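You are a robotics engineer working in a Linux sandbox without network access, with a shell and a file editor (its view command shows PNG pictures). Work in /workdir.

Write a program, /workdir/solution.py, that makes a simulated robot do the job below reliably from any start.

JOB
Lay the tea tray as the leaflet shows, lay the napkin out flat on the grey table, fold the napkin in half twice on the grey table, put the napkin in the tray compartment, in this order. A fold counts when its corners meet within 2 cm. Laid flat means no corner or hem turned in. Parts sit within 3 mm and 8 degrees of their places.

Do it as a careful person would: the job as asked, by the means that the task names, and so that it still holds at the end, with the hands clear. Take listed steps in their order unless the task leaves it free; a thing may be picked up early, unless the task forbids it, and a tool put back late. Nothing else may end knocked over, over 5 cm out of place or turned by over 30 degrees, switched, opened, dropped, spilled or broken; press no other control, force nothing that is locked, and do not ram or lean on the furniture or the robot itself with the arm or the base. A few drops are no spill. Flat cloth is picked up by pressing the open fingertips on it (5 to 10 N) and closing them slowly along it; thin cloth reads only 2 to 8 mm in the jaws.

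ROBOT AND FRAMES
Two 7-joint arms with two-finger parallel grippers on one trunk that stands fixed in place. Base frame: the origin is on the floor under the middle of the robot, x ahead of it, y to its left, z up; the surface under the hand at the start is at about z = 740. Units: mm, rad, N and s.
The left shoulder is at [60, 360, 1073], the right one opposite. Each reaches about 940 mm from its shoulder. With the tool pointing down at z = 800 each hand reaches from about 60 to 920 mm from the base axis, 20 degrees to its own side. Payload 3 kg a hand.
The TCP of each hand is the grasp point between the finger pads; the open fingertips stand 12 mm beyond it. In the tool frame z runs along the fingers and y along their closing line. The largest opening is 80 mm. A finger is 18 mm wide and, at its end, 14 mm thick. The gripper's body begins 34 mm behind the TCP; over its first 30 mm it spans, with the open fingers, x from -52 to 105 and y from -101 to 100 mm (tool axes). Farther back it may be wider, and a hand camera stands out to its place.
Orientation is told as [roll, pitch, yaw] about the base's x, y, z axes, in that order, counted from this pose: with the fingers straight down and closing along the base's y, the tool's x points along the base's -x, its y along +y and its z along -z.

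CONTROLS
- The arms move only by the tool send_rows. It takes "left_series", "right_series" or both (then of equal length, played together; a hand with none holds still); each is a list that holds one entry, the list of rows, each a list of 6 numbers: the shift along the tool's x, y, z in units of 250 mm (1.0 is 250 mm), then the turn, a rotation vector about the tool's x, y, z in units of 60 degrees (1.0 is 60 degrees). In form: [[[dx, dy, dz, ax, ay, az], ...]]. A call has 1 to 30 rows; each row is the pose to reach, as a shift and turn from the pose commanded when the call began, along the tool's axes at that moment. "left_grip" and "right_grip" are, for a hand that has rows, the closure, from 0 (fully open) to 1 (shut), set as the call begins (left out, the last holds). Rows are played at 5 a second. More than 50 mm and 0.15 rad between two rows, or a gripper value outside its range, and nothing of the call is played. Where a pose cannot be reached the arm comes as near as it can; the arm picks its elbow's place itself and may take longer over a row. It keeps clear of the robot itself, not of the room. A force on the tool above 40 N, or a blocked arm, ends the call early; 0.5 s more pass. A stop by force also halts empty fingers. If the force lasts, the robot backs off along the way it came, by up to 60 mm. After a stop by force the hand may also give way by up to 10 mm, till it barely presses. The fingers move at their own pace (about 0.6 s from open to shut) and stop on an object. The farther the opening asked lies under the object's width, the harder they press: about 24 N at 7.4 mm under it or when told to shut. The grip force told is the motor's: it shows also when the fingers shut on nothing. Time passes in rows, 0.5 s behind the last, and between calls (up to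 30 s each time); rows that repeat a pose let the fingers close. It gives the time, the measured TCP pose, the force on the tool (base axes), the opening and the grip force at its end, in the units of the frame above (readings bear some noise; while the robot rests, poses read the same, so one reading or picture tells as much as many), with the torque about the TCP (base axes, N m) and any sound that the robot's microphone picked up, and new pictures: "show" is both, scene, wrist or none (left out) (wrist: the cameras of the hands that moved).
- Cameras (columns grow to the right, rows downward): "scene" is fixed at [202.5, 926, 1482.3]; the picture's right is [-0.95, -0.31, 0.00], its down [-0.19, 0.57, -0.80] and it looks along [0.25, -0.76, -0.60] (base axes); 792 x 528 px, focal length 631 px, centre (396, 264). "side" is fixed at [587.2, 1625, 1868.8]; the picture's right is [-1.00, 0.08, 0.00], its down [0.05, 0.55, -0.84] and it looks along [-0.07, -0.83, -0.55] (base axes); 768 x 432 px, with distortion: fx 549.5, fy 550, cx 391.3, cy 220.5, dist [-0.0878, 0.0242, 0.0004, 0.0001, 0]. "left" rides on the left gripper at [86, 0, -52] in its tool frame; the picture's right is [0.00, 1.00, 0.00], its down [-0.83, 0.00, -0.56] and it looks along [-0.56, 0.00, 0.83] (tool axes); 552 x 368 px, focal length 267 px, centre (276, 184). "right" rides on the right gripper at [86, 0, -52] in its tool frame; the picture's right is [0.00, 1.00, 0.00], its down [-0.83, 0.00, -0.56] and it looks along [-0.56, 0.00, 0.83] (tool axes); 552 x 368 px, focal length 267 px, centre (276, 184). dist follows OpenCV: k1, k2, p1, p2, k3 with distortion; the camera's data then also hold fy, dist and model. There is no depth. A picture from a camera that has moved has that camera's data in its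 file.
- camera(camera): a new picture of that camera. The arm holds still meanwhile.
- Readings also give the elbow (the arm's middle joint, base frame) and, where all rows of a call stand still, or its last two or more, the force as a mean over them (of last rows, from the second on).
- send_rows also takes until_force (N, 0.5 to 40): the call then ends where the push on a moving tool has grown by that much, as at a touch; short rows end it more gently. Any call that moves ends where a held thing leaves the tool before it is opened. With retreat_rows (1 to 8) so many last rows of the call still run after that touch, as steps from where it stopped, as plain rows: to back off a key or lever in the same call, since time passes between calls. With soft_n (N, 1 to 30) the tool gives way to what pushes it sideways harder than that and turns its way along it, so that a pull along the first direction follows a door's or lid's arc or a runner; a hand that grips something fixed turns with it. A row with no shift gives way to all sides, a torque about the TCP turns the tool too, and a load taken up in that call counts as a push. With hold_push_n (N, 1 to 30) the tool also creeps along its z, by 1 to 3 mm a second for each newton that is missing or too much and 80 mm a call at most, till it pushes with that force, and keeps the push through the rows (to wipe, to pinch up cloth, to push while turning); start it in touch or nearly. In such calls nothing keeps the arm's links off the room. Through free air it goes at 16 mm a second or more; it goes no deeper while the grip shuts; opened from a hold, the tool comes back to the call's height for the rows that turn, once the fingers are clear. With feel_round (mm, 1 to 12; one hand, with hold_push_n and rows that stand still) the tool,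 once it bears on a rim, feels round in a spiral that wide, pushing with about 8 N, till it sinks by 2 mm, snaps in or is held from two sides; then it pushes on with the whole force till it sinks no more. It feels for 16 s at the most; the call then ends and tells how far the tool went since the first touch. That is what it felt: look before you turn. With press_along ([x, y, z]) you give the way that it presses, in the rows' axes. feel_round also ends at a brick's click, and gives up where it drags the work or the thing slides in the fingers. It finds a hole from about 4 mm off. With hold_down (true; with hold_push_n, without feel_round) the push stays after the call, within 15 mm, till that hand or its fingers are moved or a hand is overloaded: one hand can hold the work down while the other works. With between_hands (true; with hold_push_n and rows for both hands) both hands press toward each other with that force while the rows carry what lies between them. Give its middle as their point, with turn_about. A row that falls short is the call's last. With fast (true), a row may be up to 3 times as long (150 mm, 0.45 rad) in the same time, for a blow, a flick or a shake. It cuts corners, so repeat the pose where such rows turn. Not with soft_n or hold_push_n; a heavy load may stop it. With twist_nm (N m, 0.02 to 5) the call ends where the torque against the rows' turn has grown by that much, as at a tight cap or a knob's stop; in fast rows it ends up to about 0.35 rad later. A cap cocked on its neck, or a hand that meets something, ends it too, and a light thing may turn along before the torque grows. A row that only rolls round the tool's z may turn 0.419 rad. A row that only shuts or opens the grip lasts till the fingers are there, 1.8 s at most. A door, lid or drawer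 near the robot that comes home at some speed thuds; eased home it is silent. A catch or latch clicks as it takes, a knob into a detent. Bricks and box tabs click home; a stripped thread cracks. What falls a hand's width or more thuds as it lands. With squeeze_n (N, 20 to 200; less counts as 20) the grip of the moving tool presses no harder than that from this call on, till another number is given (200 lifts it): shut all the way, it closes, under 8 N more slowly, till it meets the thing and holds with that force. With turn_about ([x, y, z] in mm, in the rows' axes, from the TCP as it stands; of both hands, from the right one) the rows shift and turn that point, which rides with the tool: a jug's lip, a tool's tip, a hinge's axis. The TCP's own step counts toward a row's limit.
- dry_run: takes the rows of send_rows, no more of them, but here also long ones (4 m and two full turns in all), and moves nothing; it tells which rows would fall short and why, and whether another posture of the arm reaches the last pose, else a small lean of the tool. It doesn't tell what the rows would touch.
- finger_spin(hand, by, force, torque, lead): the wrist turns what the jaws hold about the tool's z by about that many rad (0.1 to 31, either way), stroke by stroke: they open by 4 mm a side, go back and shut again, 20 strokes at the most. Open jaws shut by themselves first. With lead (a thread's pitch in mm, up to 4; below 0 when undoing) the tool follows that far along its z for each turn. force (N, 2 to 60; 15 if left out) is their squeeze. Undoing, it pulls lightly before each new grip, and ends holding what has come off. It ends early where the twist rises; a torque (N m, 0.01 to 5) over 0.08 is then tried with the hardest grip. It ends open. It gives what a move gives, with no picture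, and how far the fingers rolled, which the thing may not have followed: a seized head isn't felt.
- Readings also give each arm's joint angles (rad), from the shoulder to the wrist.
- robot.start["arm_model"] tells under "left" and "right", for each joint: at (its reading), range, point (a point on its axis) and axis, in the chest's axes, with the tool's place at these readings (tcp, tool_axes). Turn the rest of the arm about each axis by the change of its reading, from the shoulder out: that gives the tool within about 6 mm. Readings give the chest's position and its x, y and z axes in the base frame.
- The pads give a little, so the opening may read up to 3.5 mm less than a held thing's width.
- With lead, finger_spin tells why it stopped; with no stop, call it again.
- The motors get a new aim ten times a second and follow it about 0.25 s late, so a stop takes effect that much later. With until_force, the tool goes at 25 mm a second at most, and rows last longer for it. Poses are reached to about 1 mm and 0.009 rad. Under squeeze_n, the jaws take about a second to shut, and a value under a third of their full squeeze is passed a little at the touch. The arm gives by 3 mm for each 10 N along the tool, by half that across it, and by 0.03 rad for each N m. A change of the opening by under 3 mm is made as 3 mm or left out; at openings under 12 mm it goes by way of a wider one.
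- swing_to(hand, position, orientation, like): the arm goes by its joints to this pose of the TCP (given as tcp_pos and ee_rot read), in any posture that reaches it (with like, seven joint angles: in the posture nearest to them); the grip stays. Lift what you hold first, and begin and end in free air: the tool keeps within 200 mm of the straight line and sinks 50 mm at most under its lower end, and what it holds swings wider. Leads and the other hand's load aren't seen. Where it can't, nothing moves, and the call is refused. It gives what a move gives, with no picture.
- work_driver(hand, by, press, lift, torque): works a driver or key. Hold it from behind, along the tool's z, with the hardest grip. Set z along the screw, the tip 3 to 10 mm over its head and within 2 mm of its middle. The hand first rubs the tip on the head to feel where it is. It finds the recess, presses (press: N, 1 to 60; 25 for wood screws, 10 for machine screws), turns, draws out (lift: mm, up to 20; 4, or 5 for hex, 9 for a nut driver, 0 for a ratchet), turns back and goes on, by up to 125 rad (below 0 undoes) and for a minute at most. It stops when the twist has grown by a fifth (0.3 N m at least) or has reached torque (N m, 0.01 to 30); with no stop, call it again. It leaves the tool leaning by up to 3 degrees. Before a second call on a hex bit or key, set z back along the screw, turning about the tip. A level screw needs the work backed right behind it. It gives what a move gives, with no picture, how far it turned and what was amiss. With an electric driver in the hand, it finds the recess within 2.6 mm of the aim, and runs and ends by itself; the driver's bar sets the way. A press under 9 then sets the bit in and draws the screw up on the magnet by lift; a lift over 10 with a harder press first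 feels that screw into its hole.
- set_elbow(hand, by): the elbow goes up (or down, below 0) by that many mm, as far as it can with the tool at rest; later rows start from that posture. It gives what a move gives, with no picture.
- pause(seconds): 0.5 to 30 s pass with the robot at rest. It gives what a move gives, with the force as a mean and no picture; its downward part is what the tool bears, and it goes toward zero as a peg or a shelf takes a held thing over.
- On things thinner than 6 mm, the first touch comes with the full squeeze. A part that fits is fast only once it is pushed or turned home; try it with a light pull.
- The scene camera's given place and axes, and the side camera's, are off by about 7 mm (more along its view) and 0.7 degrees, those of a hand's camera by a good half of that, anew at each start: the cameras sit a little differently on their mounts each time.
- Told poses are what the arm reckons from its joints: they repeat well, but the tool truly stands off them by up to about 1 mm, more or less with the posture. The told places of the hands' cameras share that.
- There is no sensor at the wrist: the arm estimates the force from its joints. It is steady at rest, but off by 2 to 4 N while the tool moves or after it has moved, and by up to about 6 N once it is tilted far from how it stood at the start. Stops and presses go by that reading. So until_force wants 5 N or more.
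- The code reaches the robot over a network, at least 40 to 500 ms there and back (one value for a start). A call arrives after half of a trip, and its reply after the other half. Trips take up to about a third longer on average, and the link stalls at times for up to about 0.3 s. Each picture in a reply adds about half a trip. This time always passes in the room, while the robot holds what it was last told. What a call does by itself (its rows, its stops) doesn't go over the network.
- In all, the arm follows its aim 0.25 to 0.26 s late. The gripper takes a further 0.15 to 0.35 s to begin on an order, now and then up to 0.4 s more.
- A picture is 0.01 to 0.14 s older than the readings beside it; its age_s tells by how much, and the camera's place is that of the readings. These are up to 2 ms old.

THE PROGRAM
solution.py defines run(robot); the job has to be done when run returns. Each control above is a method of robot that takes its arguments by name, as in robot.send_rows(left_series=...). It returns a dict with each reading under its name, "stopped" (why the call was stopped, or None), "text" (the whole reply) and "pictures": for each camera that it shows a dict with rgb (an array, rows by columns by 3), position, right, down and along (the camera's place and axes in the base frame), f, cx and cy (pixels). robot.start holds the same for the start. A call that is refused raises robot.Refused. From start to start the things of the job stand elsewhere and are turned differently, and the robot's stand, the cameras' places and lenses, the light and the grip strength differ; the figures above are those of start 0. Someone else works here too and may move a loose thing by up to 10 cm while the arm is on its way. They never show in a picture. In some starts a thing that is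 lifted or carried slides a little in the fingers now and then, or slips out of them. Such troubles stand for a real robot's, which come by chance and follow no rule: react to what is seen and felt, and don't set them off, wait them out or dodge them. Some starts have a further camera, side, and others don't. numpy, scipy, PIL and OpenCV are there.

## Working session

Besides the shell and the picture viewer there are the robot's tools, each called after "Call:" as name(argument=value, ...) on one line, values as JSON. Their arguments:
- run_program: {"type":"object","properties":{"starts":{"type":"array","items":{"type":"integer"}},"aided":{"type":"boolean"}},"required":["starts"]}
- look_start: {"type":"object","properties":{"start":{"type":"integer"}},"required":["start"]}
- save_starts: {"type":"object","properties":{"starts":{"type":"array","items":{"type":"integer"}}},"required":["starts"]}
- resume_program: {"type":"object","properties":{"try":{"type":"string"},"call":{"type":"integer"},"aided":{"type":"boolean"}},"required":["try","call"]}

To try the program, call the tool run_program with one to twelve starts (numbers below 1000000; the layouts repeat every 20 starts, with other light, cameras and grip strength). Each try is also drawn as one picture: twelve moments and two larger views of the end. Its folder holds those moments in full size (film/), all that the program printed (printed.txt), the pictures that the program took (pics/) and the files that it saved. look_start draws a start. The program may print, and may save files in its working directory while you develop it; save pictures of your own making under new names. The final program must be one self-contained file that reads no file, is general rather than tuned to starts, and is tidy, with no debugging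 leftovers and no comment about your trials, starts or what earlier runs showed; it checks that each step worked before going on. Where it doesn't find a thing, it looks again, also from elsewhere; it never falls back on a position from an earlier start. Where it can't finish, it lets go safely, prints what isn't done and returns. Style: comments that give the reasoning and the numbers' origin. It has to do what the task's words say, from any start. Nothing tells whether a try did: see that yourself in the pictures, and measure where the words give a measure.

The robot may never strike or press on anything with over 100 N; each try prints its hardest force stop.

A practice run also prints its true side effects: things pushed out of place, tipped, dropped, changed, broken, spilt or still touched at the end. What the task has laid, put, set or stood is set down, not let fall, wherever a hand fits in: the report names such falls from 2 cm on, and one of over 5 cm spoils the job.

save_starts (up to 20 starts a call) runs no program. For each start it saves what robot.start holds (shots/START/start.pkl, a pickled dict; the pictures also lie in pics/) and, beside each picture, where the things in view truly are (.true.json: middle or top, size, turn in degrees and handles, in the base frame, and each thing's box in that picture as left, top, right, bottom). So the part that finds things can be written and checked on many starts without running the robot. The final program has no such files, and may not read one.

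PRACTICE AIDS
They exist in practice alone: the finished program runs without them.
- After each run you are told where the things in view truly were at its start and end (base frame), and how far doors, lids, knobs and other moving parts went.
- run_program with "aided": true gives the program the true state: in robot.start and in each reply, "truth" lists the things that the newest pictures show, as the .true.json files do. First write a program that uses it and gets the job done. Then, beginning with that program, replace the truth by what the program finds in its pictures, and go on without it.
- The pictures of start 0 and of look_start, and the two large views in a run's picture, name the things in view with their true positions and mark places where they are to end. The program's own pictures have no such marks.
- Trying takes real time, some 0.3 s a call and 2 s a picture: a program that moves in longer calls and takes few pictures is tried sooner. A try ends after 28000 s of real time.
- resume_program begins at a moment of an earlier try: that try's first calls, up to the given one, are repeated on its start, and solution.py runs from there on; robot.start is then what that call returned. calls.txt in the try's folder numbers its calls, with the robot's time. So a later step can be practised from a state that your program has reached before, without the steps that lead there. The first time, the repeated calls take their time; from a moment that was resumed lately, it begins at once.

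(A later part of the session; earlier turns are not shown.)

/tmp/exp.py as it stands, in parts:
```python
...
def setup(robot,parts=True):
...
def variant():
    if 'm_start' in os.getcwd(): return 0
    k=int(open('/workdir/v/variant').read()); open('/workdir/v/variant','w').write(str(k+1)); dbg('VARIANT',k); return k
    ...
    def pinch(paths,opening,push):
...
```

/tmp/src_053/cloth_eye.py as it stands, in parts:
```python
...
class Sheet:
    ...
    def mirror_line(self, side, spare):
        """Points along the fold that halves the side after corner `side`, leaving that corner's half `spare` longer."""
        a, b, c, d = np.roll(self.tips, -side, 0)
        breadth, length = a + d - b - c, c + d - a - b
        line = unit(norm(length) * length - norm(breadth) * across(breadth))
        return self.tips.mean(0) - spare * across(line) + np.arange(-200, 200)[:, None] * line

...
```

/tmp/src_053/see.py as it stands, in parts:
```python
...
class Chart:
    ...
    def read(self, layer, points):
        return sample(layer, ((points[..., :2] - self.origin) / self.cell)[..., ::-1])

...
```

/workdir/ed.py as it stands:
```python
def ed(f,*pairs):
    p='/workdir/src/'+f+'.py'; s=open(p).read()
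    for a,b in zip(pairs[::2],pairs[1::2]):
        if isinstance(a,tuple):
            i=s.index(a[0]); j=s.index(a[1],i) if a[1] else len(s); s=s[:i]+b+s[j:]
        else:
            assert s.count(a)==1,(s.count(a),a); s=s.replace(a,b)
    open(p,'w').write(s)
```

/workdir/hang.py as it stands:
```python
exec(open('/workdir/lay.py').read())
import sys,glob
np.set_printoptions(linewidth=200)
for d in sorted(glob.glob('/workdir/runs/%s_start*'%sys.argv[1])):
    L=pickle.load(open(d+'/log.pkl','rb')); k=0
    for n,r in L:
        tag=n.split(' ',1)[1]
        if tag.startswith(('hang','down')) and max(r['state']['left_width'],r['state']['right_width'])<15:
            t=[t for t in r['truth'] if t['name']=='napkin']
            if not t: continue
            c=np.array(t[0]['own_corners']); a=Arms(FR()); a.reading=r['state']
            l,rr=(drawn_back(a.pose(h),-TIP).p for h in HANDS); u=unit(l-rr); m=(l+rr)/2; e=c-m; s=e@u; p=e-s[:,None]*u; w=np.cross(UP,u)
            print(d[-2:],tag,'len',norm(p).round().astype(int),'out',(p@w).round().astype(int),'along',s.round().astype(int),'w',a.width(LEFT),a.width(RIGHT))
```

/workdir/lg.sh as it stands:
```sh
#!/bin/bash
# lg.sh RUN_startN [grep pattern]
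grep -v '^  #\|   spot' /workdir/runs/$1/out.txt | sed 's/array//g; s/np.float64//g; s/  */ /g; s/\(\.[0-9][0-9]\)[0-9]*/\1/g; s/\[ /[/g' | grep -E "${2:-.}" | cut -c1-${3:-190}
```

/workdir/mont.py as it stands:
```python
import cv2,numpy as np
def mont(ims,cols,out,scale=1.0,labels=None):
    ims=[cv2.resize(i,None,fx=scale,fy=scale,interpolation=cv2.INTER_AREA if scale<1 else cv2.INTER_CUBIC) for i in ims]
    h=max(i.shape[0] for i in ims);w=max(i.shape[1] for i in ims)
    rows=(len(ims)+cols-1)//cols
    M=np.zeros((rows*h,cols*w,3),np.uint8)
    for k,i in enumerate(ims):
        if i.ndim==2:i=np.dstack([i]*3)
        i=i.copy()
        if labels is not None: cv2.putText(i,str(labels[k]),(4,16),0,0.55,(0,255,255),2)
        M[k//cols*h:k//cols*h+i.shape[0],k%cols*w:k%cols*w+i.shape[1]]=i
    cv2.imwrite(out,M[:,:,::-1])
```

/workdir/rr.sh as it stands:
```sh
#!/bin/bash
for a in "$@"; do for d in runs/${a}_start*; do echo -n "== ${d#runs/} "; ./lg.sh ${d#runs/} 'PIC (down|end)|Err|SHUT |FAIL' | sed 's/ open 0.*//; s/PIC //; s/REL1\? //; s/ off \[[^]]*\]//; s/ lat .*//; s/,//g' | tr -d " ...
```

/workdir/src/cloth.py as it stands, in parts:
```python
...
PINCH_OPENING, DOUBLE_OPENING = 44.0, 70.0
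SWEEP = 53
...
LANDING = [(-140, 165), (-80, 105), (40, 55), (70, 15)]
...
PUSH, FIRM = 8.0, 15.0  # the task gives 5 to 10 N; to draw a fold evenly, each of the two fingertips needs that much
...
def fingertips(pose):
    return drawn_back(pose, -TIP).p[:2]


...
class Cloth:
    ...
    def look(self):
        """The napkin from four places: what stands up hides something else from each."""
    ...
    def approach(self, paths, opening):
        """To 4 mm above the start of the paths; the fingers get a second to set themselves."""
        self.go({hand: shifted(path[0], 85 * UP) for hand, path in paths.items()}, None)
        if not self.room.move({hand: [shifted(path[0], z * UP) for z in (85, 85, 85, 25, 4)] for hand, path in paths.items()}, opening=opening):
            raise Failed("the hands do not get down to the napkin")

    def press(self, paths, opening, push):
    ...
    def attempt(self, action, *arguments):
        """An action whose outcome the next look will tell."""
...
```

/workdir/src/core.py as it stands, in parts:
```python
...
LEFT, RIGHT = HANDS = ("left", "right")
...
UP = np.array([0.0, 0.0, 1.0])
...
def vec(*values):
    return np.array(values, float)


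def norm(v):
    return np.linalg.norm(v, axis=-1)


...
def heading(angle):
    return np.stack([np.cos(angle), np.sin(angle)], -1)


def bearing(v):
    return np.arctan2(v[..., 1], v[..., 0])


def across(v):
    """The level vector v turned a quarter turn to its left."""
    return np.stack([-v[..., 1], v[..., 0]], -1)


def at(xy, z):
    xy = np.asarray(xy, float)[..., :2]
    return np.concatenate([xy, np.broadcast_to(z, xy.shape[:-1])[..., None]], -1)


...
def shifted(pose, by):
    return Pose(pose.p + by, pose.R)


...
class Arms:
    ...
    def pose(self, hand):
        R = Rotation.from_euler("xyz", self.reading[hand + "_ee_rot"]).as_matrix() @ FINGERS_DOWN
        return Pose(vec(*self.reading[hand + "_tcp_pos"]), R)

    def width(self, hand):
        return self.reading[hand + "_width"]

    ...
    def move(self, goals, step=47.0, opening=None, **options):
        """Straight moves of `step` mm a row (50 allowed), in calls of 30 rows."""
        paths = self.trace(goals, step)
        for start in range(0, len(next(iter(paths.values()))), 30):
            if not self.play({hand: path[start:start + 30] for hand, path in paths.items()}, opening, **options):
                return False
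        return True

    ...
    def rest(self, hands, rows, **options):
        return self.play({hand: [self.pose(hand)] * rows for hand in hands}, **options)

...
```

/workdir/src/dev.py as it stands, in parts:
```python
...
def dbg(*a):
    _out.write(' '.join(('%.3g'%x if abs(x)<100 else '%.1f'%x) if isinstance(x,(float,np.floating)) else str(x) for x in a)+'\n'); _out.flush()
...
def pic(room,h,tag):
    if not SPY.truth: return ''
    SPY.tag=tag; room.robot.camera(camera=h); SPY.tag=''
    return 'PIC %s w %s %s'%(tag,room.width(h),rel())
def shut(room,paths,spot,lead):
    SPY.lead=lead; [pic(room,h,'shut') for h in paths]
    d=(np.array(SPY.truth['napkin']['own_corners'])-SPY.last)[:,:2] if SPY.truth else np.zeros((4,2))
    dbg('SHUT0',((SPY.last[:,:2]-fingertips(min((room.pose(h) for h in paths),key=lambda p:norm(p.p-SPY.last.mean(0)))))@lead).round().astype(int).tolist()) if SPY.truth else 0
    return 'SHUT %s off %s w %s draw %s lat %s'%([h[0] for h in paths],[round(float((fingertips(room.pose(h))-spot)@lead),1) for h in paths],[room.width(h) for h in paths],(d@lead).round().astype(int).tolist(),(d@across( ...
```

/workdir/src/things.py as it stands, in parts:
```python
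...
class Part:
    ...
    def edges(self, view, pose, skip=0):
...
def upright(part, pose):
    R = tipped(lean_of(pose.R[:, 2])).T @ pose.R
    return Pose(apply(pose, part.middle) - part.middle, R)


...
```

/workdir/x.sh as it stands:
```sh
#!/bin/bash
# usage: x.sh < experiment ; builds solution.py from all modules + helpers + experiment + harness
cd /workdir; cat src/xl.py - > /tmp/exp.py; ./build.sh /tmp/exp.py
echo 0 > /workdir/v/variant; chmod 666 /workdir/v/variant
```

```bash
cd /workdir; cat > /tmp/p.py <<'EOF'
from ed import ed
ed('cloth',
"PINCH_OPENING, DOUBLE_OPENING = 44.0, 70.0\n","PINCH_OPENING = 43.0\nGATHERS, GRIP_AT, GRIP_TO = (15, 32), 9, 0\n",
"""    def press(self, paths, opening, push):
        room = self.room
        self.approach(paths, opening)
""","""    def press(self, paths, push):
        room = self.room
""",
"""        self.press(paths, opening, push)
        self.room.rest(paths, 2, opening=0, hold_push_n=push)
""","""        self.approach(paths, opening)
        self.press(paths, push)
        self.room.rest(paths, 2, opening=0, hold_push_n=push)

    def pinch_double(self, paths):
        \"\"\"Takes up two plies, one within the other. Shut at one go, the fingers would crumple the lower ply or lose it.\"\"\"
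        room = self.room
        self.approach(paths, PINCH_OPENING)
        for narrow in GATHERS:  # the first stroke creases both plies, the second raises the crease
            room.rest(paths, 3, opening=PINCH_OPENING)
            self.press(paths, FIRM)
            room.rest(paths, 2, opening=narrow, hold_push_n=FIRM)
            room.move({hand: [shifted(room.pose(hand), z * UP) for z in (2, 4, 6, 9, 14)] for hand in paths})
        room.move({hand: [shifted(path[0], GRIP_AT * UP)] * 2 for hand, path in paths.items()})
        room.rest(paths, 4, opening=GRIP_TO)
""",
"""        self.press(paths, opening, 6)
""","""        self.approach(paths, opening)
        self.press(paths, 6)
""",
("        longest = norm(sheet.tips","            offsets = vec(0 * UP, 20 * UP, *np.linspace"),
"""        longest = norm(sheet.tips - np.roll(sheet.tips, -1, 0)).argmax()
        outward = max(longest, longest - 2, key=lambda k: (sheet.tips[k] - sheet.tips[k - 3])[0])
        side, opening, twists, insets = (2, PINCH_OPENING, (-1.1, -0.9), (0, 35, 70)) if number == 1 else (outward, PINCH_OPENING, [0], [0])
        # Beside the tea set or under its shoulder a hand has to move in from the hem to stand upright.
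        for lean, twist, a, b in itertools.product((0.13, 0.28, 0.5), twists, insets, insets):
            line = sheet.mirror_line(side, 0)
            lead, line = across(line[1] - line[0]), line[sheet.chart.read(sheet.depth, line) > 11]
            middle, turns = line.mean(0), twist * np.clip(np.arange(-2, 7) / 3, 0, 1)
            landing = [at(self.place - vec(20, 0) - middle + ahead * heading(bearing(lead) + twist), height) for ahead, height in LANDING[number]]
""",
"""        self.pinch(paths, opening, FIRM)
        dbg(shut(self.room, paths, line[0], lead))""","""        self.pinch(paths, opening, FIRM) if number == 1 else self.pinch_double(paths)
        dbg(shut(self.room, paths, line[0], lead))""",
"LANDING = [(-140, 165), (-80, 105), (40, 55), (70, 15)]","LANDING = {1: [(-140, 165), (-80, 105), (40, 55), (70, 15)], 2: [(-170, 170), (-60, 105), (50, 50), (75, 15)]}",
)
EOF
python3 /tmp/p.py 2>&1 || PYTHONPATH=/workdir python3 /tmp/p.py
cat > /tmp/e8.py <<'EOF'
def run(robot):
    global GATHERS,GRIP_AT,GRIP_TO,SWEEP
    room,c=setup(robot,True); GATHERS,GRIP_AT,GRIP_TO=[((15,32),9,5.5),((15,32),9,5.5),((15,32),9,4.3),((15,32),9,4.3)][variant()]
    sheet=c.look(); oc=SPY.last[:,:2].mean(0); ml=sheet.mirror_line
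    def mirror(side,spare):
        l=ml(side,spare); n=across(l[1]-l[0]); dbg('BIAS',(oc-l[0])@n); return l+n*((oc-l[0])@n)
    sheet.mirror_line=mirror
    c.attempt(c.fold,sheet,2); dbg(pic(room,LEFT,'end'),pic(room,RIGHT,'end')[:0])
EOF
./x.sh < /tmp/e8.py; python3 mock.py 080_24 2>&1 | tail -20 | cut -c1-200
```

```text
2021 solution.py
                                                       ~~~~~~~^^^^
KeyError: -1

calls 23 time 5 Traceback (most recent call last):
  File "/workdir/solution.py", line 1984, in run
    try: _run(SPY)
         ~~~~^^^^^
  File "/workdir/solution.py", line 1938, in run
    c.attempt(c.fold,sheet,2); dbg(pic(room,LEFT,'end'),pic(room,RIGHT,'end')[:0])
    ~~~~~~~~~^^^^^^^^^^^^^^^^
  File "/workdir/solution.py", line 1621, in attempt
    action(*arguments)
    ~~~~~~^^^^^^^^^^^^
  File "/workdir/solution.py", line 1858, in fold
    sweep = [at(share * (36 if number == 1 else SWEEP) * self.leads[number], height - LANDING[-1][1]) for share, height in ((0.6, 11), (0.85, 4), (1, -1), (1, -1))]
                                                                                      ~~~~~~~^^^^
KeyError: -1
```

```bash
cd /workdir; cat > /tmp/p.py <<'EOF'
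from ed import ed
ed('cloth',
("        longest = norm(sheet.tips","        side, opening, twists"),
"""        edges = np.roll(sheet.tips, -1, 0) - sheet.tips
        outward = np.argmax(edges[:, 0] * norm(edges))  # the long side that runs away from the robot
""","LANDING[-1][1]) for share","LANDING[number][-1][1]) for share")
EOF
PYTHONPATH=/workdir python3 /tmp/p.py; ./x.sh < /tmp/e8.py; python3 mock.py 080_24 2>&1 | tail -5 | cut -c1-200; grep FOLD /tmp/m_start*/out.txt v/m_start*/out.txt 2>/dev/null | tail -2
```

```text
2021 solution.py
calls 25 time 4 ok
/tmp/m_start4/out.txt:FOLD 1 lean [np.float64(0.13), np.float64(0.0)] twist -1.1 0 0 len 300 lead 179.1
/tmp/m_start4/out.txt:FOLD 2 lean [np.float64(0.13), np.float64(0.13)] twist 0 0 0 len 135 lead -1.15
```

Call:
resume_program(try="063_start24", call=138, aided=true)

```text
start 24: the program ran to its end; ended at 343 s after 40 calls; force stops 0; side effects: none; picture: runs/100_start24/film.png
truly, at the start (base frame, mm): tea tray middle [487.0, -267.0, 752.0], turned -155.0 degrees; clay teapot middle [574.0, 445.0, 779.0], turned -70.0 degrees; tea infuser middle [434.0, 510.0, 773.0], turned -89.0 degrees; teapot lid middle [435.0, 426.0, 763.0], turned -89.0 degrees; cup saucer middle [319.0, 388.0, 756.0], turned 29.0 degrees; tea cup middle [351.0, 514.0, 769.0], turned -89.0 degrees; napkin middle [508.0, 66.0, 761.0], its own corners [[414.0, 42.0, 741.0], [453.0, 141.0, 741.0], [524.0, 125.0, 743.0], [541.0, -47.0, 741.0]], 28% lying open; grey table top [585.0, 58.0, 740.0], turned 90.0 degrees; tray compartment top [464.0, -217.0, 748.0], turned -155.0 degrees; leaflet middle [809.0, 93.0, 873.0], turned -90.0 degrees
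truly, at the end (base frame, mm): tea tray middle [487.0, -267.0, 752.0], turned -155.0 degrees; clay teapot middle [574.0, 445.0, 779.0], turned -70.0 degrees; tea infuser middle [434.0, 510.0, 773.0], turned -89.0 degrees; teapot lid middle [435.0, 426.0, 763.0], turned -89.0 degrees; cup saucer middle [319.0, 388.0, 756.0], turned 29.0 degrees; tea cup middle [351.0, 514.0, 769.0], turned -89.0 degrees; napkin middle [484.0, 149.0, 745.0], its own corners [[407.0, 44.0, 742.0], [627.0, 148.0, 741.0], [626.0, 136.0, 744.0], [414.0, 39.0, 742.0]], 36% lying open; grey table top [585.0, 58.0, 740.0], turned 90.0 degrees; tray compartment top [464.0, -217.0, 748.0], turned -155.0 degrees; white parts board middle [449.0, 469.0, 744.0], turned -89.0 degrees; leaflet middle [809.0, 93.0, 873.0], turned -90.0 degrees
```

Call:
resume_program(try="064_start13", call=149, aided=true)

```text
start 13: the program ran to its end; ended at 351 s after 40 calls; force stops 0; side effects: none; picture: runs/101_start13/film.png
truly, at the start (base frame, mm): tea tray middle [512.0, -479.0, 752.0], turned 5.0 degrees; clay teapot middle [593.0, 273.0, 776.0], turned 35.0 degrees; tea infuser middle [342.0, 188.0, 773.0], turned 162.0 degrees; teapot lid middle [436.0, 341.0, 761.0], turned -153.0 degrees; cup saucer middle [319.0, 268.0, 756.0], turned -97.0 degrees; tea cup middle [321.0, 371.0, 763.0], turned -172.0 degrees; napkin middle [526.0, -53.0, 757.0], its own corners [[439.0, -66.0, 741.0], [486.0, 32.0, 741.0], [578.0, 22.0, 747.0], [536.0, -169.0, 741.0]], 26% lying open; grey table top [585.0, -92.0, 740.0], turned 90.0 degrees; tray compartment top [516.0, -534.0, 748.0], turned 5.0 degrees; leaflet middle [770.0, -33.0, 873.0], turned -93.0 degrees;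 white parts board middle [435.0, 242.0, 744.0], turned -95.0 degrees
truly, at the end (base frame, mm): tea tray middle [512.0, -479.0, 752.0], turned 5.0 degrees; clay teapot middle [593.0, 277.0, 776.0], turned 32.0 degrees; tea infuser middle [342.0, 190.0, 773.0], turned 164.0 degrees; teapot lid middle [433.0, 346.0, 761.0], turned -154.0 degrees; cup saucer middle [317.0, 269.0, 756.0], turned -96.0 degrees; tea cup middle [321.0, 371.0, 763.0], turned -172.0 degrees; napkin middle [458.0, -26.0, 745.0], its own corners [[403.0, -147.0, 742.0], [567.0, -53.0, 743.0], [560.0, -66.0, 747.0], [413.0, -143.0, 742.0]], 31% lying open; grey table top [585.0, -92.0, 740.0], turned 90.0 degrees; tray compartment top [516.0, -534.0, 748.0], turned 5.0 degrees; white parts board middle [434.0, 246.0, 744.0], turned -94.0 degrees; leaflet middle [770.0, -33.0, 873.0], turned -93.0 degrees
```

```bash
cd /workdir; ./rr.sh 100 101; grep -h -E 'BIAS|^FOLD' runs/10[01]_*/out.txt
```

```text
== 100_start24 SHUT [r l] w [5.4 4.8] draw [-21 20 29 -26]|down w 4.8 back [-121 122 116 -116] side [-5 -4 6 2] max 242 top 759|end w 29.6 back [-121 122 116 -117] side [-5 -4 6 2] max 243 top 758|
24 hang len [212 211 205 209] out [ 122 -120 -114  118] along [-22 -24 -34 -28] w 4.8 5.4
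== 101_start13 SHUT [r l] w [5.0 5.8] draw [-19 17 28 -26]|down w 5.8 back [-93 93 81 -81] side [0 -5 3 2] max 186 top 761|end w 29.9 back [-94 95 83 -83] side [1 -5 3 2] max 189 top 760|
13 hang len [195 194 185 190] out [ 93 -93 -81  82] along [-69 -63 -71 -71] w 5.8 5.0
BIAS 0.898
BIAS 0.898
BIAS 0.898
FOLD 2 lean [np.float64(0.5), np.float64(0.28)] twist 0 0 0 len 139 lead -154.4
BIAS 1.71
BIAS 1.71
FOLD 2 lean [np.float64(0.13), np.float64(0.28)] twist 0 0 0 len 138 lead -151.9
```

```bash
cd /workdir
cat > /tmp/p.py <<'EOF'
from ed import ed
ed('cloth',
("        room.move({hand: [shifted(path[0], GRIP_AT","\n    def rise"),
"""        for height in GRIP_AT:
            if room.width(LEFT) < 12:
                room.rest(paths, 3, opening=GRIP_TO)
            room.move({hand: [shifted(path[0], height * UP)] * 2 for hand, path in paths.items()})
            dbg(shut(room, paths, path0(paths), SPY.lead))
            room.rest(paths, 4, opening=0)
""","GRIP_AT, GRIP_TO = (15, 32), 9, 0","GRIP_AT, GRIP_TO = (15, 32), [9], 20\npath0 = lambda paths: fingertips(paths[LEFT][0])",
"        self.pinch(paths, opening, FIRM) if number","        dbg(setattr(SPY, 'lead', lead))\n        self.pinch(paths, opening, FIRM) if number")
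EOF
PYTHONPATH=/workdir python3 /tmp/p.py; sed -i 's/=\[((15,32),9,5.5).*\]\[variant/=[((15,28),[4],20),((15,28),[4],20),((15,32),[9,3],20),((15,32),[9,3],20)][variant/' /tmp/e8.py; ./x.sh < /tmp/e8.py; python3 mock.py 080_24 2>&1 | tail -5 | cut -c1-200
```

```text
2027 solution.py
calls 25 time 4 ok
```

Call:
resume_program(try="063_start24", call=138, aided=true)

```text
start 24: the program ran to its end; ended at 341 s after 41 calls; force stops 0; side effects: none; picture: runs/102_start24/film.png
truly, at the start (base frame, mm): tea tray middle [487.0, -267.0, 752.0], turned -155.0 degrees; clay teapot middle [574.0, 445.0, 779.0], turned -70.0 degrees; tea infuser middle [434.0, 510.0, 773.0], turned -89.0 degrees; teapot lid middle [435.0, 426.0, 763.0], turned -89.0 degrees; cup saucer middle [319.0, 388.0, 756.0], turned 29.0 degrees; tea cup middle [351.0, 514.0, 769.0], turned -89.0 degrees; napkin middle [508.0, 66.0, 761.0], its own corners [[414.0, 42.0, 741.0], [453.0, 141.0, 741.0], [524.0, 125.0, 743.0], [541.0, -47.0, 741.0]], 28% lying open; grey table top [585.0, 58.0, 740.0], turned 90.0 degrees; tray compartment top [464.0, -217.0, 748.0], turned -155.0 degrees; leaflet middle [809.0, 93.0, 873.0], turned -90.0 degrees
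truly, at the end (base frame, mm): tea tray middle [487.0, -267.0, 752.0], turned -155.0 degrees; clay teapot middle [574.0, 445.0, 779.0], turned -70.0 degrees; tea infuser middle [434.0, 510.0, 773.0], turned -89.0 degrees; teapot lid middle [435.0, 426.0, 763.0], turned -89.0 degrees; cup saucer middle [319.0, 388.0, 756.0], turned 29.0 degrees; tea cup middle [351.0, 514.0, 769.0], turned -89.0 degrees; napkin middle [473.0, 105.0, 744.0], its own corners [[590.0, 92.0, 741.0], [580.0, 101.0, 742.0], [573.0, 80.0, 746.0], [574.0, 73.0, 741.0]], 28% lying open; grey table top [585.0, 58.0, 740.0], turned 90.0 degrees; tray compartment top [464.0, -217.0, 748.0], turned -155.0 degrees; white parts board middle [449.0, 469.0, 744.0], turned -89.0 degrees; leaflet middle [809.0, 93.0, 873.0], turned -90.0 degrees
```

Call:
resume_program(try="064_start13", call=149, aided=true)

```text
start 13: the program ran to its end; ended at 352 s after 42 calls; force stops 0; side effects: none; picture: runs/103_start13/film.png
truly, at the start (base frame, mm): tea tray middle [512.0, -479.0, 752.0], turned 5.0 degrees; clay teapot middle [593.0, 273.0, 776.0], turned 35.0 degrees; tea infuser middle [342.0, 188.0, 773.0], turned 162.0 degrees; teapot lid middle [436.0, 341.0, 761.0], turned -153.0 degrees; cup saucer middle [319.0, 268.0, 756.0], turned -97.0 degrees; tea cup middle [321.0, 371.0, 763.0], turned -172.0 degrees; napkin middle [526.0, -53.0, 757.0], its own corners [[439.0, -66.0, 741.0], [486.0, 32.0, 741.0], [578.0, 22.0, 747.0], [536.0, -169.0, 741.0]], 26% lying open; grey table top [585.0, -92.0, 740.0], turned 90.0 degrees; tray compartment top [516.0, -534.0, 748.0], turned 5.0 degrees; leaflet middle [770.0, -33.0, 873.0], turned -93.0 degrees; white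 parts board middle [435.0, 242.0, 744.0], turned -95.0 degrees
truly, at the end (base frame, mm): tea tray middle [512.0, -479.0, 752.0], turned 5.0 degrees; clay teapot middle [593.0, 277.0, 776.0], turned 32.0 degrees; tea infuser middle [342.0, 190.0, 773.0], turned 164.0 degrees; teapot lid middle [433.0, 346.0, 761.0], turned -154.0 degrees; cup saucer middle [317.0, 269.0, 756.0], turned -96.0 degrees; tea cup middle [321.0, 371.0, 763.0], turned -172.0 degrees; napkin middle [430.0, -64.0, 743.0], its own corners [[541.0, -87.0, 741.0], [536.0, -86.0, 744.0], [531.0, -100.0, 751.0], [529.0, -102.0, 741.0]], 27% lying open; grey table top [585.0, -92.0, 740.0], turned 90.0 degrees; tray compartment top [516.0, -534.0, 748.0], turned 5.0 degrees; white parts board middle [434.0, 246.0, 744.0], turned -94.0 degrees; leaflet middle [770.0, -33.0, 873.0], turned -93.0 degrees
```

Call:
resume_program(try="063_start24", call=138, aided=true)

```text
start 24: the program ran to its end; ended at 355 s after 46 calls; force stops 0; side effects: none; picture: runs/104_start24/film.png
truly, at the start (base frame, mm): tea tray middle [487.0, -267.0, 752.0], turned -155.0 degrees; clay teapot middle [574.0, 445.0, 779.0], turned -70.0 degrees; tea infuser middle [434.0, 510.0, 773.0], turned -89.0 degrees; teapot lid middle [435.0, 426.0, 763.0], turned -89.0 degrees; cup saucer middle [319.0, 388.0, 756.0], turned 29.0 degrees; tea cup middle [351.0, 514.0, 769.0], turned -89.0 degrees; napkin middle [508.0, 66.0, 761.0], its own corners [[414.0, 42.0, 741.0], [453.0, 141.0, 741.0], [524.0, 125.0, 743.0], [541.0, -47.0, 741.0]], 28% lying open; grey table top [585.0, 58.0, 740.0], turned 90.0 degrees; tray compartment top [464.0, -217.0, 748.0], turned -155.0 degrees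; leaflet middle [809.0, 93.0, 873.0], turned -90.0 degrees
truly, at the end (base frame, mm): tea tray middle [487.0, -267.0, 752.0], turned -155.0 degrees; clay teapot middle [574.0, 445.0, 779.0], turned -70.0 degrees; tea infuser middle [434.0, 510.0, 773.0], turned -89.0 degrees; teapot lid middle [435.0, 426.0, 763.0], turned -89.0 degrees; cup saucer middle [319.0, 388.0, 756.0], turned 29.0 degrees; tea cup middle [351.0, 514.0, 769.0], turned -89.0 degrees; napkin middle [488.0, 107.0, 743.0], its own corners [[599.0, 76.0, 741.0], [590.0, 84.0, 743.0], [587.0, 72.0, 746.0], [586.0, 61.0, 741.0]], 28% lying open; grey table top [585.0, 58.0, 740.0], turned 90.0 degrees; tray compartment top [464.0, -217.0, 748.0], turned -155.0 degrees; white parts board middle [449.0, 469.0, 744.0], turned -89.0 degrees; leaflet middle [809.0, 93.0, 873.0], turned -90.0 degrees
```

Call:
resume_program(try="064_start13", call=149, aided=true)

```text
start 13: the program ran to its end; ended at 363 s after 48 calls; force stops 0; side effects: none; picture: runs/105_start13/film.png
truly, at the start (base frame, mm): tea tray middle [512.0, -479.0, 752.0], turned 5.0 degrees; clay teapot middle [593.0, 273.0, 776.0], turned 35.0 degrees; tea infuser middle [342.0, 188.0, 773.0], turned 162.0 degrees; teapot lid middle [436.0, 341.0, 761.0], turned -153.0 degrees; cup saucer middle [319.0, 268.0, 756.0], turned -97.0 degrees; tea cup middle [321.0, 371.0, 763.0], turned -172.0 degrees; napkin middle [526.0, -53.0, 757.0], its own corners [[439.0, -66.0, 741.0], [486.0, 32.0, 741.0], [578.0, 22.0, 747.0], [536.0, -169.0, 741.0]], 26% lying open; grey table top [585.0, -92.0, 740.0], turned 90.0 degrees; tray compartment top [516.0, -534.0, 748.0], turned 5.0 degrees; leaflet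 middle [770.0, -33.0, 873.0], turned -93.0 degrees; white parts board middle [435.0, 242.0, 744.0], turned -95.0 degrees
truly, at the end (base frame, mm): tea tray middle [512.0, -479.0, 752.0], turned 5.0 degrees; clay teapot middle [593.0, 277.0, 776.0], turned 32.0 degrees; tea infuser middle [342.0, 190.0, 773.0], turned 164.0 degrees; teapot lid middle [433.0, 346.0, 761.0], turned -154.0 degrees; cup saucer middle [317.0, 269.0, 756.0], turned -96.0 degrees; tea cup middle [321.0, 371.0, 763.0], turned -172.0 degrees; napkin middle [430.0, -61.0, 743.0], its own corners [[544.0, -76.0, 741.0], [541.0, -75.0, 744.0], [528.0, -103.0, 749.0], [528.0, -98.0, 741.0]], 28% lying open; grey table top [585.0, -92.0, 740.0], turned 90.0 degrees; tray compartment top [516.0, -534.0, 748.0], turned 5.0 degrees; white parts board middle [434.0, 246.0, 744.0], turned -94.0 degrees; leaflet middle [770.0, -33.0, 873.0], turned -93.0 degrees
```

```bash
cd /workdir; ./rr.sh 102 103 104 105
```

```text
== 102_start24 SHUT [r l] w [27.2 27.2] draw [-12 15 17 -15]|SHUT [r l] w [2.7 2.0] draw [-23 18 27 -30]|down w 2.0 back [8 9 0 -17] side [-2 -9 6 5] max 29 top 778|end w 29.9 back [12 7 -8 -11] side [0 -13 3 10] max 29 top 758|
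24 hang len [159 157 144 146] out [  2 -10 -14   5] along [-68 -59 -69 -72] w 2.0 2.7
== 103_start13 SHUT [r l] w [27.2 27.2] draw [-18 19 20 -19]|SHUT [r l] w [2.3 2.5] draw [-18 21 30 -26]|down w 2.5 back [5 7 3 -14] side [-3 -4 3 5] max 24 top 783|end w 30.4 back [9 5 -6 -9] side [-3 -6 4 5] max 19 top 767|
13 hang len [152 143 135 135] out [  5 -14 -20  14] along [-72 -63 -80 -81] w 2.5 2.3
== 104_start24 SHUT [r l] w [33.0 32.0] draw [-14 13 14 -15]|SHUT [r l] w [20.1 19.7] draw [-14 12 13 -18]|SHUT [r l] w [2.4 2.0] draw [-19 13 14 -27]|down w 2.0 back [3 7 7 -16] side [-1 -7 3 6] max 27 top 773|end w 29.9 back [9 4 -4 -9] side [1 -10 0 9] max 23 top 757|
24 hang len [157 157 152 146] out [  4  -7 -10  14] along [-72 -65 -75 -79] w 2.0 2.4
== 105_start13 SHUT [r l] w [30.4 31.0] draw [-17 17 18 -18]|SHUT [r l] w [20.3 20.5] draw [-17 16 28 -27]|SHUT [r l] w [3.1 2.5] draw [-17 16 29 -27]|down w 2.5 back [7 12 0 -19] side [-4 -7 4 7] max 33 top 784|end w 29.5 back [13 11 -13 -11] side [-7 -9 10 5] max 32 top 766|
13 hang len [152 149 133 132] out [  3 -20 -26  20] along [-71 -62 -81 -80] w 2.5 3.1
```

```bash
cd /workdir; cat tipz.py; python3 tipz.py 4 60 103_13:shut 105_13:shut
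```

```text
# tipz.py COLS HAND RUN_N:tag ... : zoom on the fingertips -> v/a.jpg
import sys,pickle
from mont import *
ims=[];lab=[]
for a in sys.argv[3:]:
    run,calls=a.split(':'); L=pickle.load(open('/workdir/runs/'+run.replace('_','_start')+'/log.pkl','rb'))
    for n,r in L:
        cam,p=list(r['pictures'].items())[0]
        if cam[0] in sys.argv[2] and n.split(' ',1)[1].startswith(tuple(calls.split(','))):
            im=np.ascontiguousarray(p['rgb'][228:368,276-105:276+105][::-1,::-1]); im=np.clip(im*(230./np.percentile(im,99)),0,255).astype(np.uint8)
            ims.append(cv2.resize(im,(480,320),interpolation=cv2.INTER_CUBIC));lab.append(f'{run} {cam[0]} {n} w{r["state"][cam+"_width"]}')
mont(ims,int(sys.argv[1]),'v/a.jpg',0.8,lab)Traceback (most recent call last):
  File "/workdir/tipz.py", line 12, in <module>
    mont(ims,int(sys.argv[1]),'v/a.jpg',0.8,lab)
    ~~~~^^^^^^^^^^^^^^^^^^^^^^^^^^^^^^^^^^^^^^^^
  File "/workdir/mont.py", line 4, in mont
    h=max(i.shape[0] for i in ims);w=max(i.shape[1] for i in ims)
ValueError: max() iterable argument is empty
```

View /workdir/v/a.jpg

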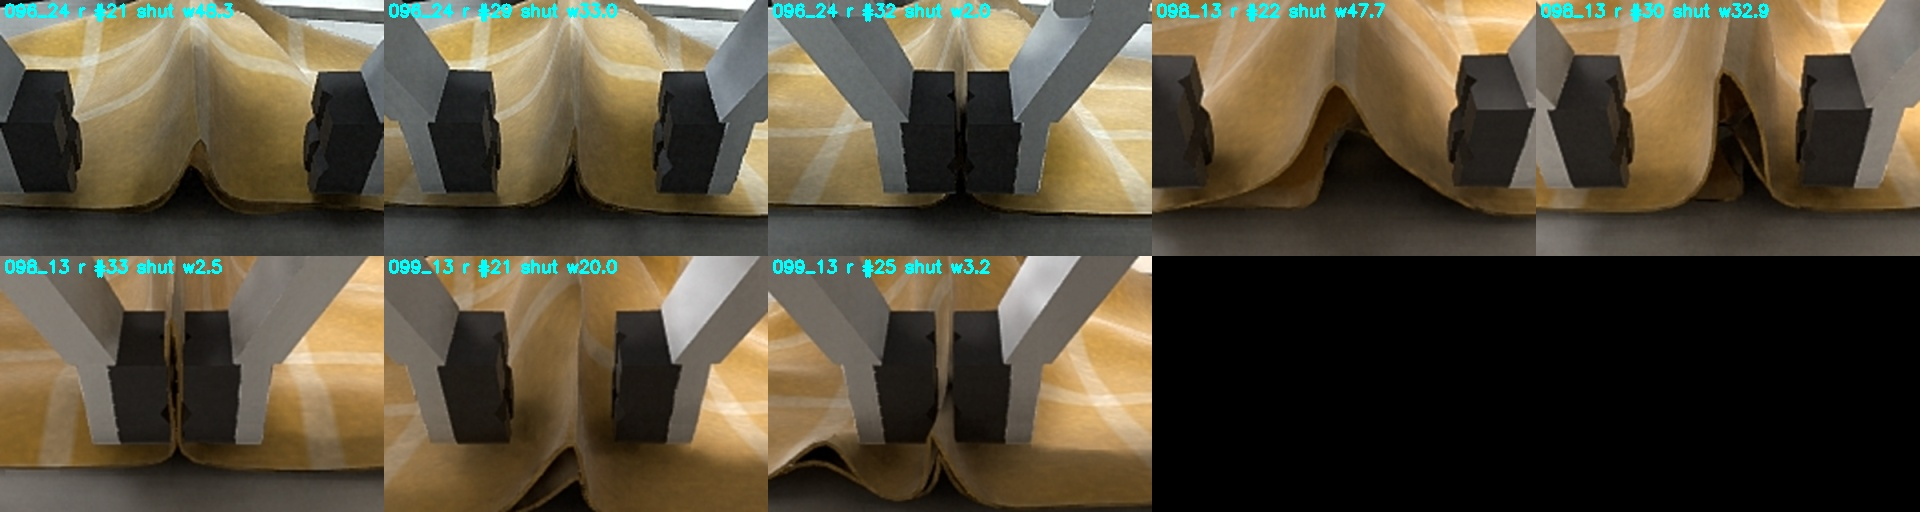

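```bash
cd /workdir; python3 tipz.py 4 r 103_13:shut 105_13:shut 080_24:shut
```

```text
(no output)
```

View /workdir/v/a.jpg

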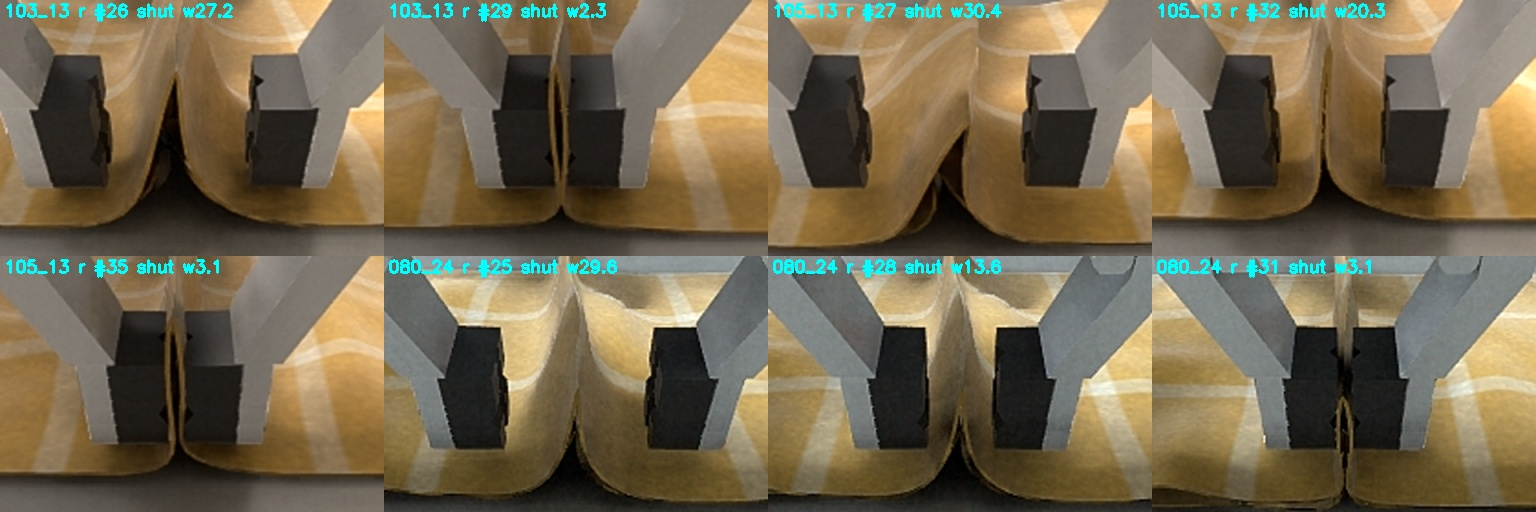

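```bash
cd /workdir
cat > /tmp/p.py <<'EOF'
from ed import ed
ed('cloth',
"for narrow in GATHERS:","for wide, narrow in GATHERS:",
"room.rest(paths, 3, opening=PINCH_OPENING)","room.rest(paths, 3, opening=wide)",
"(outward, PINCH_OPENING, [0], [0])","(outward, PINCH_OPENING, [-bearing(edges[outward])], [0])",
"GRIP_TO = (15, 32), [9]","GRIP_TO = ((43, 26), (80, 48)), [12]")
EOF
PYTHONPATH=/workdir python3 /tmp/p.py; python3 - <<'EOF'
import re
s=open('/tmp/e8.py').read()
s=re.sub(r'GATHERS,GRIP_AT,GRIP_TO=.*\n','GATHERS,GRIP_AT=[(((43,26),(80,48)),[12]),(((43,20),(76,40)),[16])][variant()//2]\n',s)
open('/tmp/e8.py','w').write(s)
EOF
./x.sh < /tmp/e8.py; python3 mock.py 080_24 2>&1 | tail -5 | cut -c1-200; grep FOLD /tmp/m_start24/out.txt
```

```text
2027 solution.py
calls 25 time 3 ok
FOLD 2 lean [np.float64(0.13), np.float64(0.28)] twist -0.445 0 0 len 140 lead -154.7
```

Call:
resume_program(try="063_start24", call=138, aided=true)

```text
start 24: the program ran to its end; ended at 344 s after 41 calls; force stops 0; side effects: none; picture: runs/106_start24/film.png
truly, at the start (base frame, mm): tea tray middle [487.0, -267.0, 752.0], turned -155.0 degrees; clay teapot middle [574.0, 445.0, 779.0], turned -70.0 degrees; tea infuser middle [434.0, 510.0, 773.0], turned -89.0 degrees; teapot lid middle [435.0, 426.0, 763.0], turned -89.0 degrees; cup saucer middle [319.0, 388.0, 756.0], turned 29.0 degrees; tea cup middle [351.0, 514.0, 769.0], turned -89.0 degrees; napkin middle [508.0, 66.0, 761.0], its own corners [[414.0, 42.0, 741.0], [453.0, 141.0, 741.0], [524.0, 125.0, 743.0], [541.0, -47.0, 741.0]], 28% lying open; grey table top [585.0, 58.0, 740.0], turned 90.0 degrees; tray compartment top [464.0, -217.0, 748.0], turned -155.0 degrees; leaflet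 middle [809.0, 93.0, 873.0], turned -90.0 degrees
truly, at the end (base frame, mm): tea tray middle [487.0, -267.0, 752.0], turned -155.0 degrees; clay teapot middle [574.0, 445.0, 779.0], turned -70.0 degrees; tea infuser middle [434.0, 510.0, 773.0], turned -89.0 degrees; teapot lid middle [435.0, 426.0, 763.0], turned -89.0 degrees; cup saucer middle [319.0, 388.0, 756.0], turned 29.0 degrees; tea cup middle [351.0, 514.0, 769.0], turned -89.0 degrees; napkin middle [482.0, 118.0, 743.0], its own corners [[558.0, 41.0, 741.0], [584.0, 70.0, 741.0], [552.0, 32.0, 743.0], [550.0, 34.0, 741.0]], 28% lying open; grey table top [585.0, 58.0, 740.0], turned 90.0 degrees; tray compartment top [464.0, -217.0, 748.0], turned -155.0 degrees; white parts board middle [449.0, 469.0, 744.0], turned -89.0 degrees; leaflet middle [809.0, 93.0, 873.0], turned -90.0 degrees
```

Call:
resume_program(try="064_start13", call=149, aided=true)

```text
start 13: the program ran to its end; ended at 352 s after 42 calls; force stops 0; side effects: none; picture: runs/107_start13/film.png
truly, at the start (base frame, mm): tea tray middle [512.0, -479.0, 752.0], turned 5.0 degrees; clay teapot middle [593.0, 273.0, 776.0], turned 35.0 degrees; tea infuser middle [342.0, 188.0, 773.0], turned 162.0 degrees; teapot lid middle [436.0, 341.0, 761.0], turned -153.0 degrees; cup saucer middle [319.0, 268.0, 756.0], turned -97.0 degrees; tea cup middle [321.0, 371.0, 763.0], turned -172.0 degrees; napkin middle [526.0, -53.0, 757.0], its own corners [[439.0, -66.0, 741.0], [486.0, 32.0, 741.0], [578.0, 22.0, 747.0], [536.0, -169.0, 741.0]], 26% lying open; grey table top [585.0, -92.0, 740.0], turned 90.0 degrees; tray compartment top [516.0, -534.0, 748.0], turned 5.0 degrees; leaflet middle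 [770.0, -33.0, 873.0], turned -93.0 degrees; white parts board middle [435.0, 242.0, 744.0], turned -95.0 degrees
truly, at the end (base frame, mm): tea tray middle [512.0, -479.0, 752.0], turned 5.0 degrees; clay teapot middle [593.0, 277.0, 776.0], turned 32.0 degrees; tea infuser middle [342.0, 190.0, 773.0], turned 164.0 degrees; teapot lid middle [433.0, 346.0, 761.0], turned -154.0 degrees; cup saucer middle [317.0, 269.0, 756.0], turned -96.0 degrees; tea cup middle [321.0, 371.0, 763.0], turned -172.0 degrees; napkin middle [426.0, -45.0, 743.0], its own corners [[513.0, -118.0, 741.0], [510.0, -115.0, 745.0], [500.0, -122.0, 750.0], [499.0, -122.0, 741.0]], 26% lying open; grey table top [585.0, -92.0, 740.0], turned 90.0 degrees; tray compartment top [516.0, -534.0, 748.0], turned 5.0 degrees; white parts board middle [434.0, 246.0, 744.0], turned -94.0 degrees; leaflet middle [770.0, -33.0, 873.0], turned -93.0 degrees
```

```bash
cd /workdir; ./rr.sh 106 107; grep -h ^FOLD runs/10[67]_*/out.txt; python3 tipz.py 4 r 106_24:shut 107_13:shut
```

```text
== 106_start24 SHUT [r l] w [47.9 47.3] draw [-22 21 21 -23]|SHUT [r l] w [2.4 2.7] draw [-28 22 27 -29]|down w 2.7 back [-7 24 -3 -15] side [2 -24 12 9] max 52 top 781|end w 29.6 back [-3 23 -9 -11] side [3 -26 12 10] max 50 top 756|
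24 hang len [145 167 134 139] out [  3  -6 -18  17] along [-80 -56 -90 -87] w 2.4 2.4
== 107_start13 SHUT [r l] w [47.3 47.9] draw [-25 23 24 -26]|SHUT [r l] w [2.9 2.5] draw [-27 27 29 -28]|down w 2.5 back [3 5 2 -11] side [-2 -2 4 1] max 17 top 780|end w 29.5 back [8 5 -6 -7] side [-1 -4 3 3] max 16 top 766|
13 hang len [150 149 143 138] out [ 20 -11 -19  17] along [-68 -63 -73 -73] w 2.5 2.9
FOLD 2 lean [np.float64(0.13), np.float64(0.28)] twist -0.439 0 0 len 139 lead -154.8
FOLD 2 lean [np.float64(0.28), np.float64(0.13)] twist -0.484 0 0 len 138 lead -151.7
```

View /workdir/v/a.jpg

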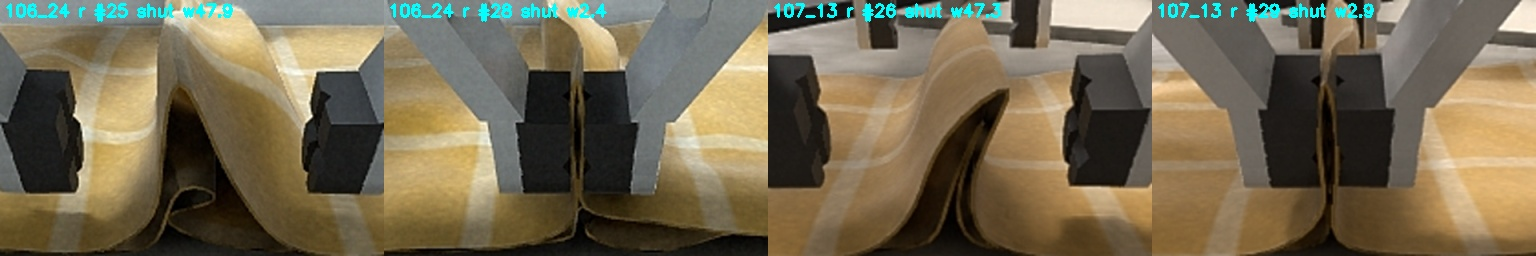

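```bash
cd /workdir
python3 - <<'EOF'
import re
s=open('/tmp/e8.py').read()
s=re.sub(r'GATHERS,GRIP_AT=.*\n','GATHERS,GRIP_AT=[(((43,30),(54,38)),[8]),(((43,30),(54,22)),[9])][variant()//2]; LANDING[2]=[(-190,170),(-85,105),(20,50),(45,15)]\n',s)
open('/tmp/e8.py','w').write(s)
EOF
./x.sh < /tmp/e8.py; python3 mock.py 080_24 2>&1 | tail -5 | cut -c1-200; grep FOLD /tmp/m_start24/out.txt
```

```text
2027 solution.py
calls 25 time 4 ok
FOLD 2 lean [np.float64(0.13), np.float64(0.28)] twist -0.445 0 0 len 140 lead -154.7
```

Call:
resume_program(try="063_start24", call=138, aided=true)

```text
start 24: the program ran to its end; ended at 341 s after 41 calls; force stops 0; side effects: none; picture: runs/108_start24/film.png
truly, at the start (base frame, mm): tea tray middle [487.0, -267.0, 752.0], turned -155.0 degrees; clay teapot middle [574.0, 445.0, 779.0], turned -70.0 degrees; tea infuser middle [434.0, 510.0, 773.0], turned -89.0 degrees; teapot lid middle [435.0, 426.0, 763.0], turned -89.0 degrees; cup saucer middle [319.0, 388.0, 756.0], turned 29.0 degrees; tea cup middle [351.0, 514.0, 769.0], turned -89.0 degrees; napkin middle [508.0, 66.0, 761.0], its own corners [[414.0, 42.0, 741.0], [453.0, 141.0, 741.0], [524.0, 125.0, 743.0], [541.0, -47.0, 741.0]], 28% lying open; grey table top [585.0, 58.0, 740.0], turned 90.0 degrees; tray compartment top [464.0, -217.0, 748.0], turned -155.0 degrees; leaflet middle [809.0, 93.0, 873.0], turned -90.0 degrees
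truly, at the end (base frame, mm): tea tray middle [487.0, -267.0, 752.0], turned -155.0 degrees; clay teapot middle [574.0, 445.0, 779.0], turned -70.0 degrees; tea infuser middle [434.0, 510.0, 773.0], turned -89.0 degrees; teapot lid middle [435.0, 426.0, 763.0], turned -89.0 degrees; cup saucer middle [319.0, 388.0, 756.0], turned 29.0 degrees; tea cup middle [351.0, 514.0, 769.0], turned -89.0 degrees; napkin middle [518.0, 119.0, 742.0], its own corners [[603.0, 47.0, 741.0], [601.0, 48.0, 743.0], [595.0, 41.0, 745.0], [592.0, 40.0, 741.0]], 26% lying open; grey table top [585.0, 58.0, 740.0], turned 90.0 degrees; tray compartment top [464.0, -217.0, 748.0], turned -155.0 degrees; white parts board middle [449.0, 469.0, 744.0], turned -89.0 degrees; leaflet middle [809.0, 93.0, 873.0], turned -90.0 degrees
```

Call:
resume_program(try="064_start13", call=149, aided=true)

```text
start 13: the program ran to its end; ended at 352 s after 42 calls; force stops 0; side effects: none; picture: runs/109_start13/film.png
truly, at the start (base frame, mm): tea tray middle [512.0, -479.0, 752.0], turned 5.0 degrees; clay teapot middle [593.0, 273.0, 776.0], turned 35.0 degrees; tea infuser middle [342.0, 188.0, 773.0], turned 162.0 degrees; teapot lid middle [436.0, 341.0, 761.0], turned -153.0 degrees; cup saucer middle [319.0, 268.0, 756.0], turned -97.0 degrees; tea cup middle [321.0, 371.0, 763.0], turned -172.0 degrees; napkin middle [526.0, -53.0, 757.0], its own corners [[439.0, -66.0, 741.0], [486.0, 32.0, 741.0], [578.0, 22.0, 747.0], [536.0, -169.0, 741.0]], 26% lying open; grey table top [585.0, -92.0, 740.0], turned 90.0 degrees; tray compartment top [516.0, -534.0, 748.0], turned 5.0 degrees; leaflet middle [770.0, -33.0, 873.0], turned -93.0 degrees; white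 parts board middle [435.0, 242.0, 744.0], turned -95.0 degrees
truly, at the end (base frame, mm): tea tray middle [512.0, -479.0, 752.0], turned 5.0 degrees; clay teapot middle [593.0, 277.0, 776.0], turned 32.0 degrees; tea infuser middle [342.0, 190.0, 773.0], turned 164.0 degrees; teapot lid middle [433.0, 346.0, 761.0], turned -154.0 degrees; cup saucer middle [317.0, 269.0, 756.0], turned -96.0 degrees; tea cup middle [321.0, 371.0, 763.0], turned -172.0 degrees; napkin middle [473.0, -46.0, 743.0], its own corners [[561.0, -121.0, 741.0], [559.0, -115.0, 745.0], [545.0, -124.0, 750.0], [545.0, -120.0, 741.0]], 27% lying open; grey table top [585.0, -92.0, 740.0], turned 90.0 degrees; tray compartment top [516.0, -534.0, 748.0], turned 5.0 degrees; white parts board middle [434.0, 246.0, 744.0], turned -94.0 degrees; leaflet middle [770.0, -33.0, 873.0], turned -93.0 degrees
```

```bash
cd /workdir; ./rr.sh 108 109; grep -h ^FOLD runs/10[89]_*/out.txt; python3 tipz.py 4 r 108_24:shut 109_13:shut
```

```text
== 108_start24 SHUT [r l] w [36.4 37.1] draw [-15 11 12 -16]|SHUT [r l] w [2.7 2.0] draw [-17 13 14 -18]|down w 2.0 back [0 6 6 -11] side [-5 -1 5 2] max 18 top 770|end w 30.3 back [5 3 -3 -6] side [-3 -4 3 4] max 13 top 762|
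24 hang len [154 154 149 148] out [ 5 -4 -8  8] along [-75 -74 -83 -81] w 2.0 2.7
== 109_start13 SHUT [r l] w [38.9 36.7] draw [-16 12 13 -16]|SHUT [r l] w [2.3 2.0] draw [-16 14 15 -19]|down w 2.2 back [5 7 0 -11] side [-1 -3 6 -1] max 18 top 771|end w 30.1 back [8 7 -8 -7] side [1 -5 4 0] max 19 top 759|
13 hang len [158 157 147 147] out [  6 -12 -18  15] along [-77 -69 -81 -79] w 2.0 2.3
FOLD 2 lean [np.float64(0.13), np.float64(0.28)] twist -0.433 0 0 len 140 lead -154.7
FOLD 2 lean [np.float64(0.13), np.float64(0.28)] twist -0.484 0 0 len 139 lead -151.9
```

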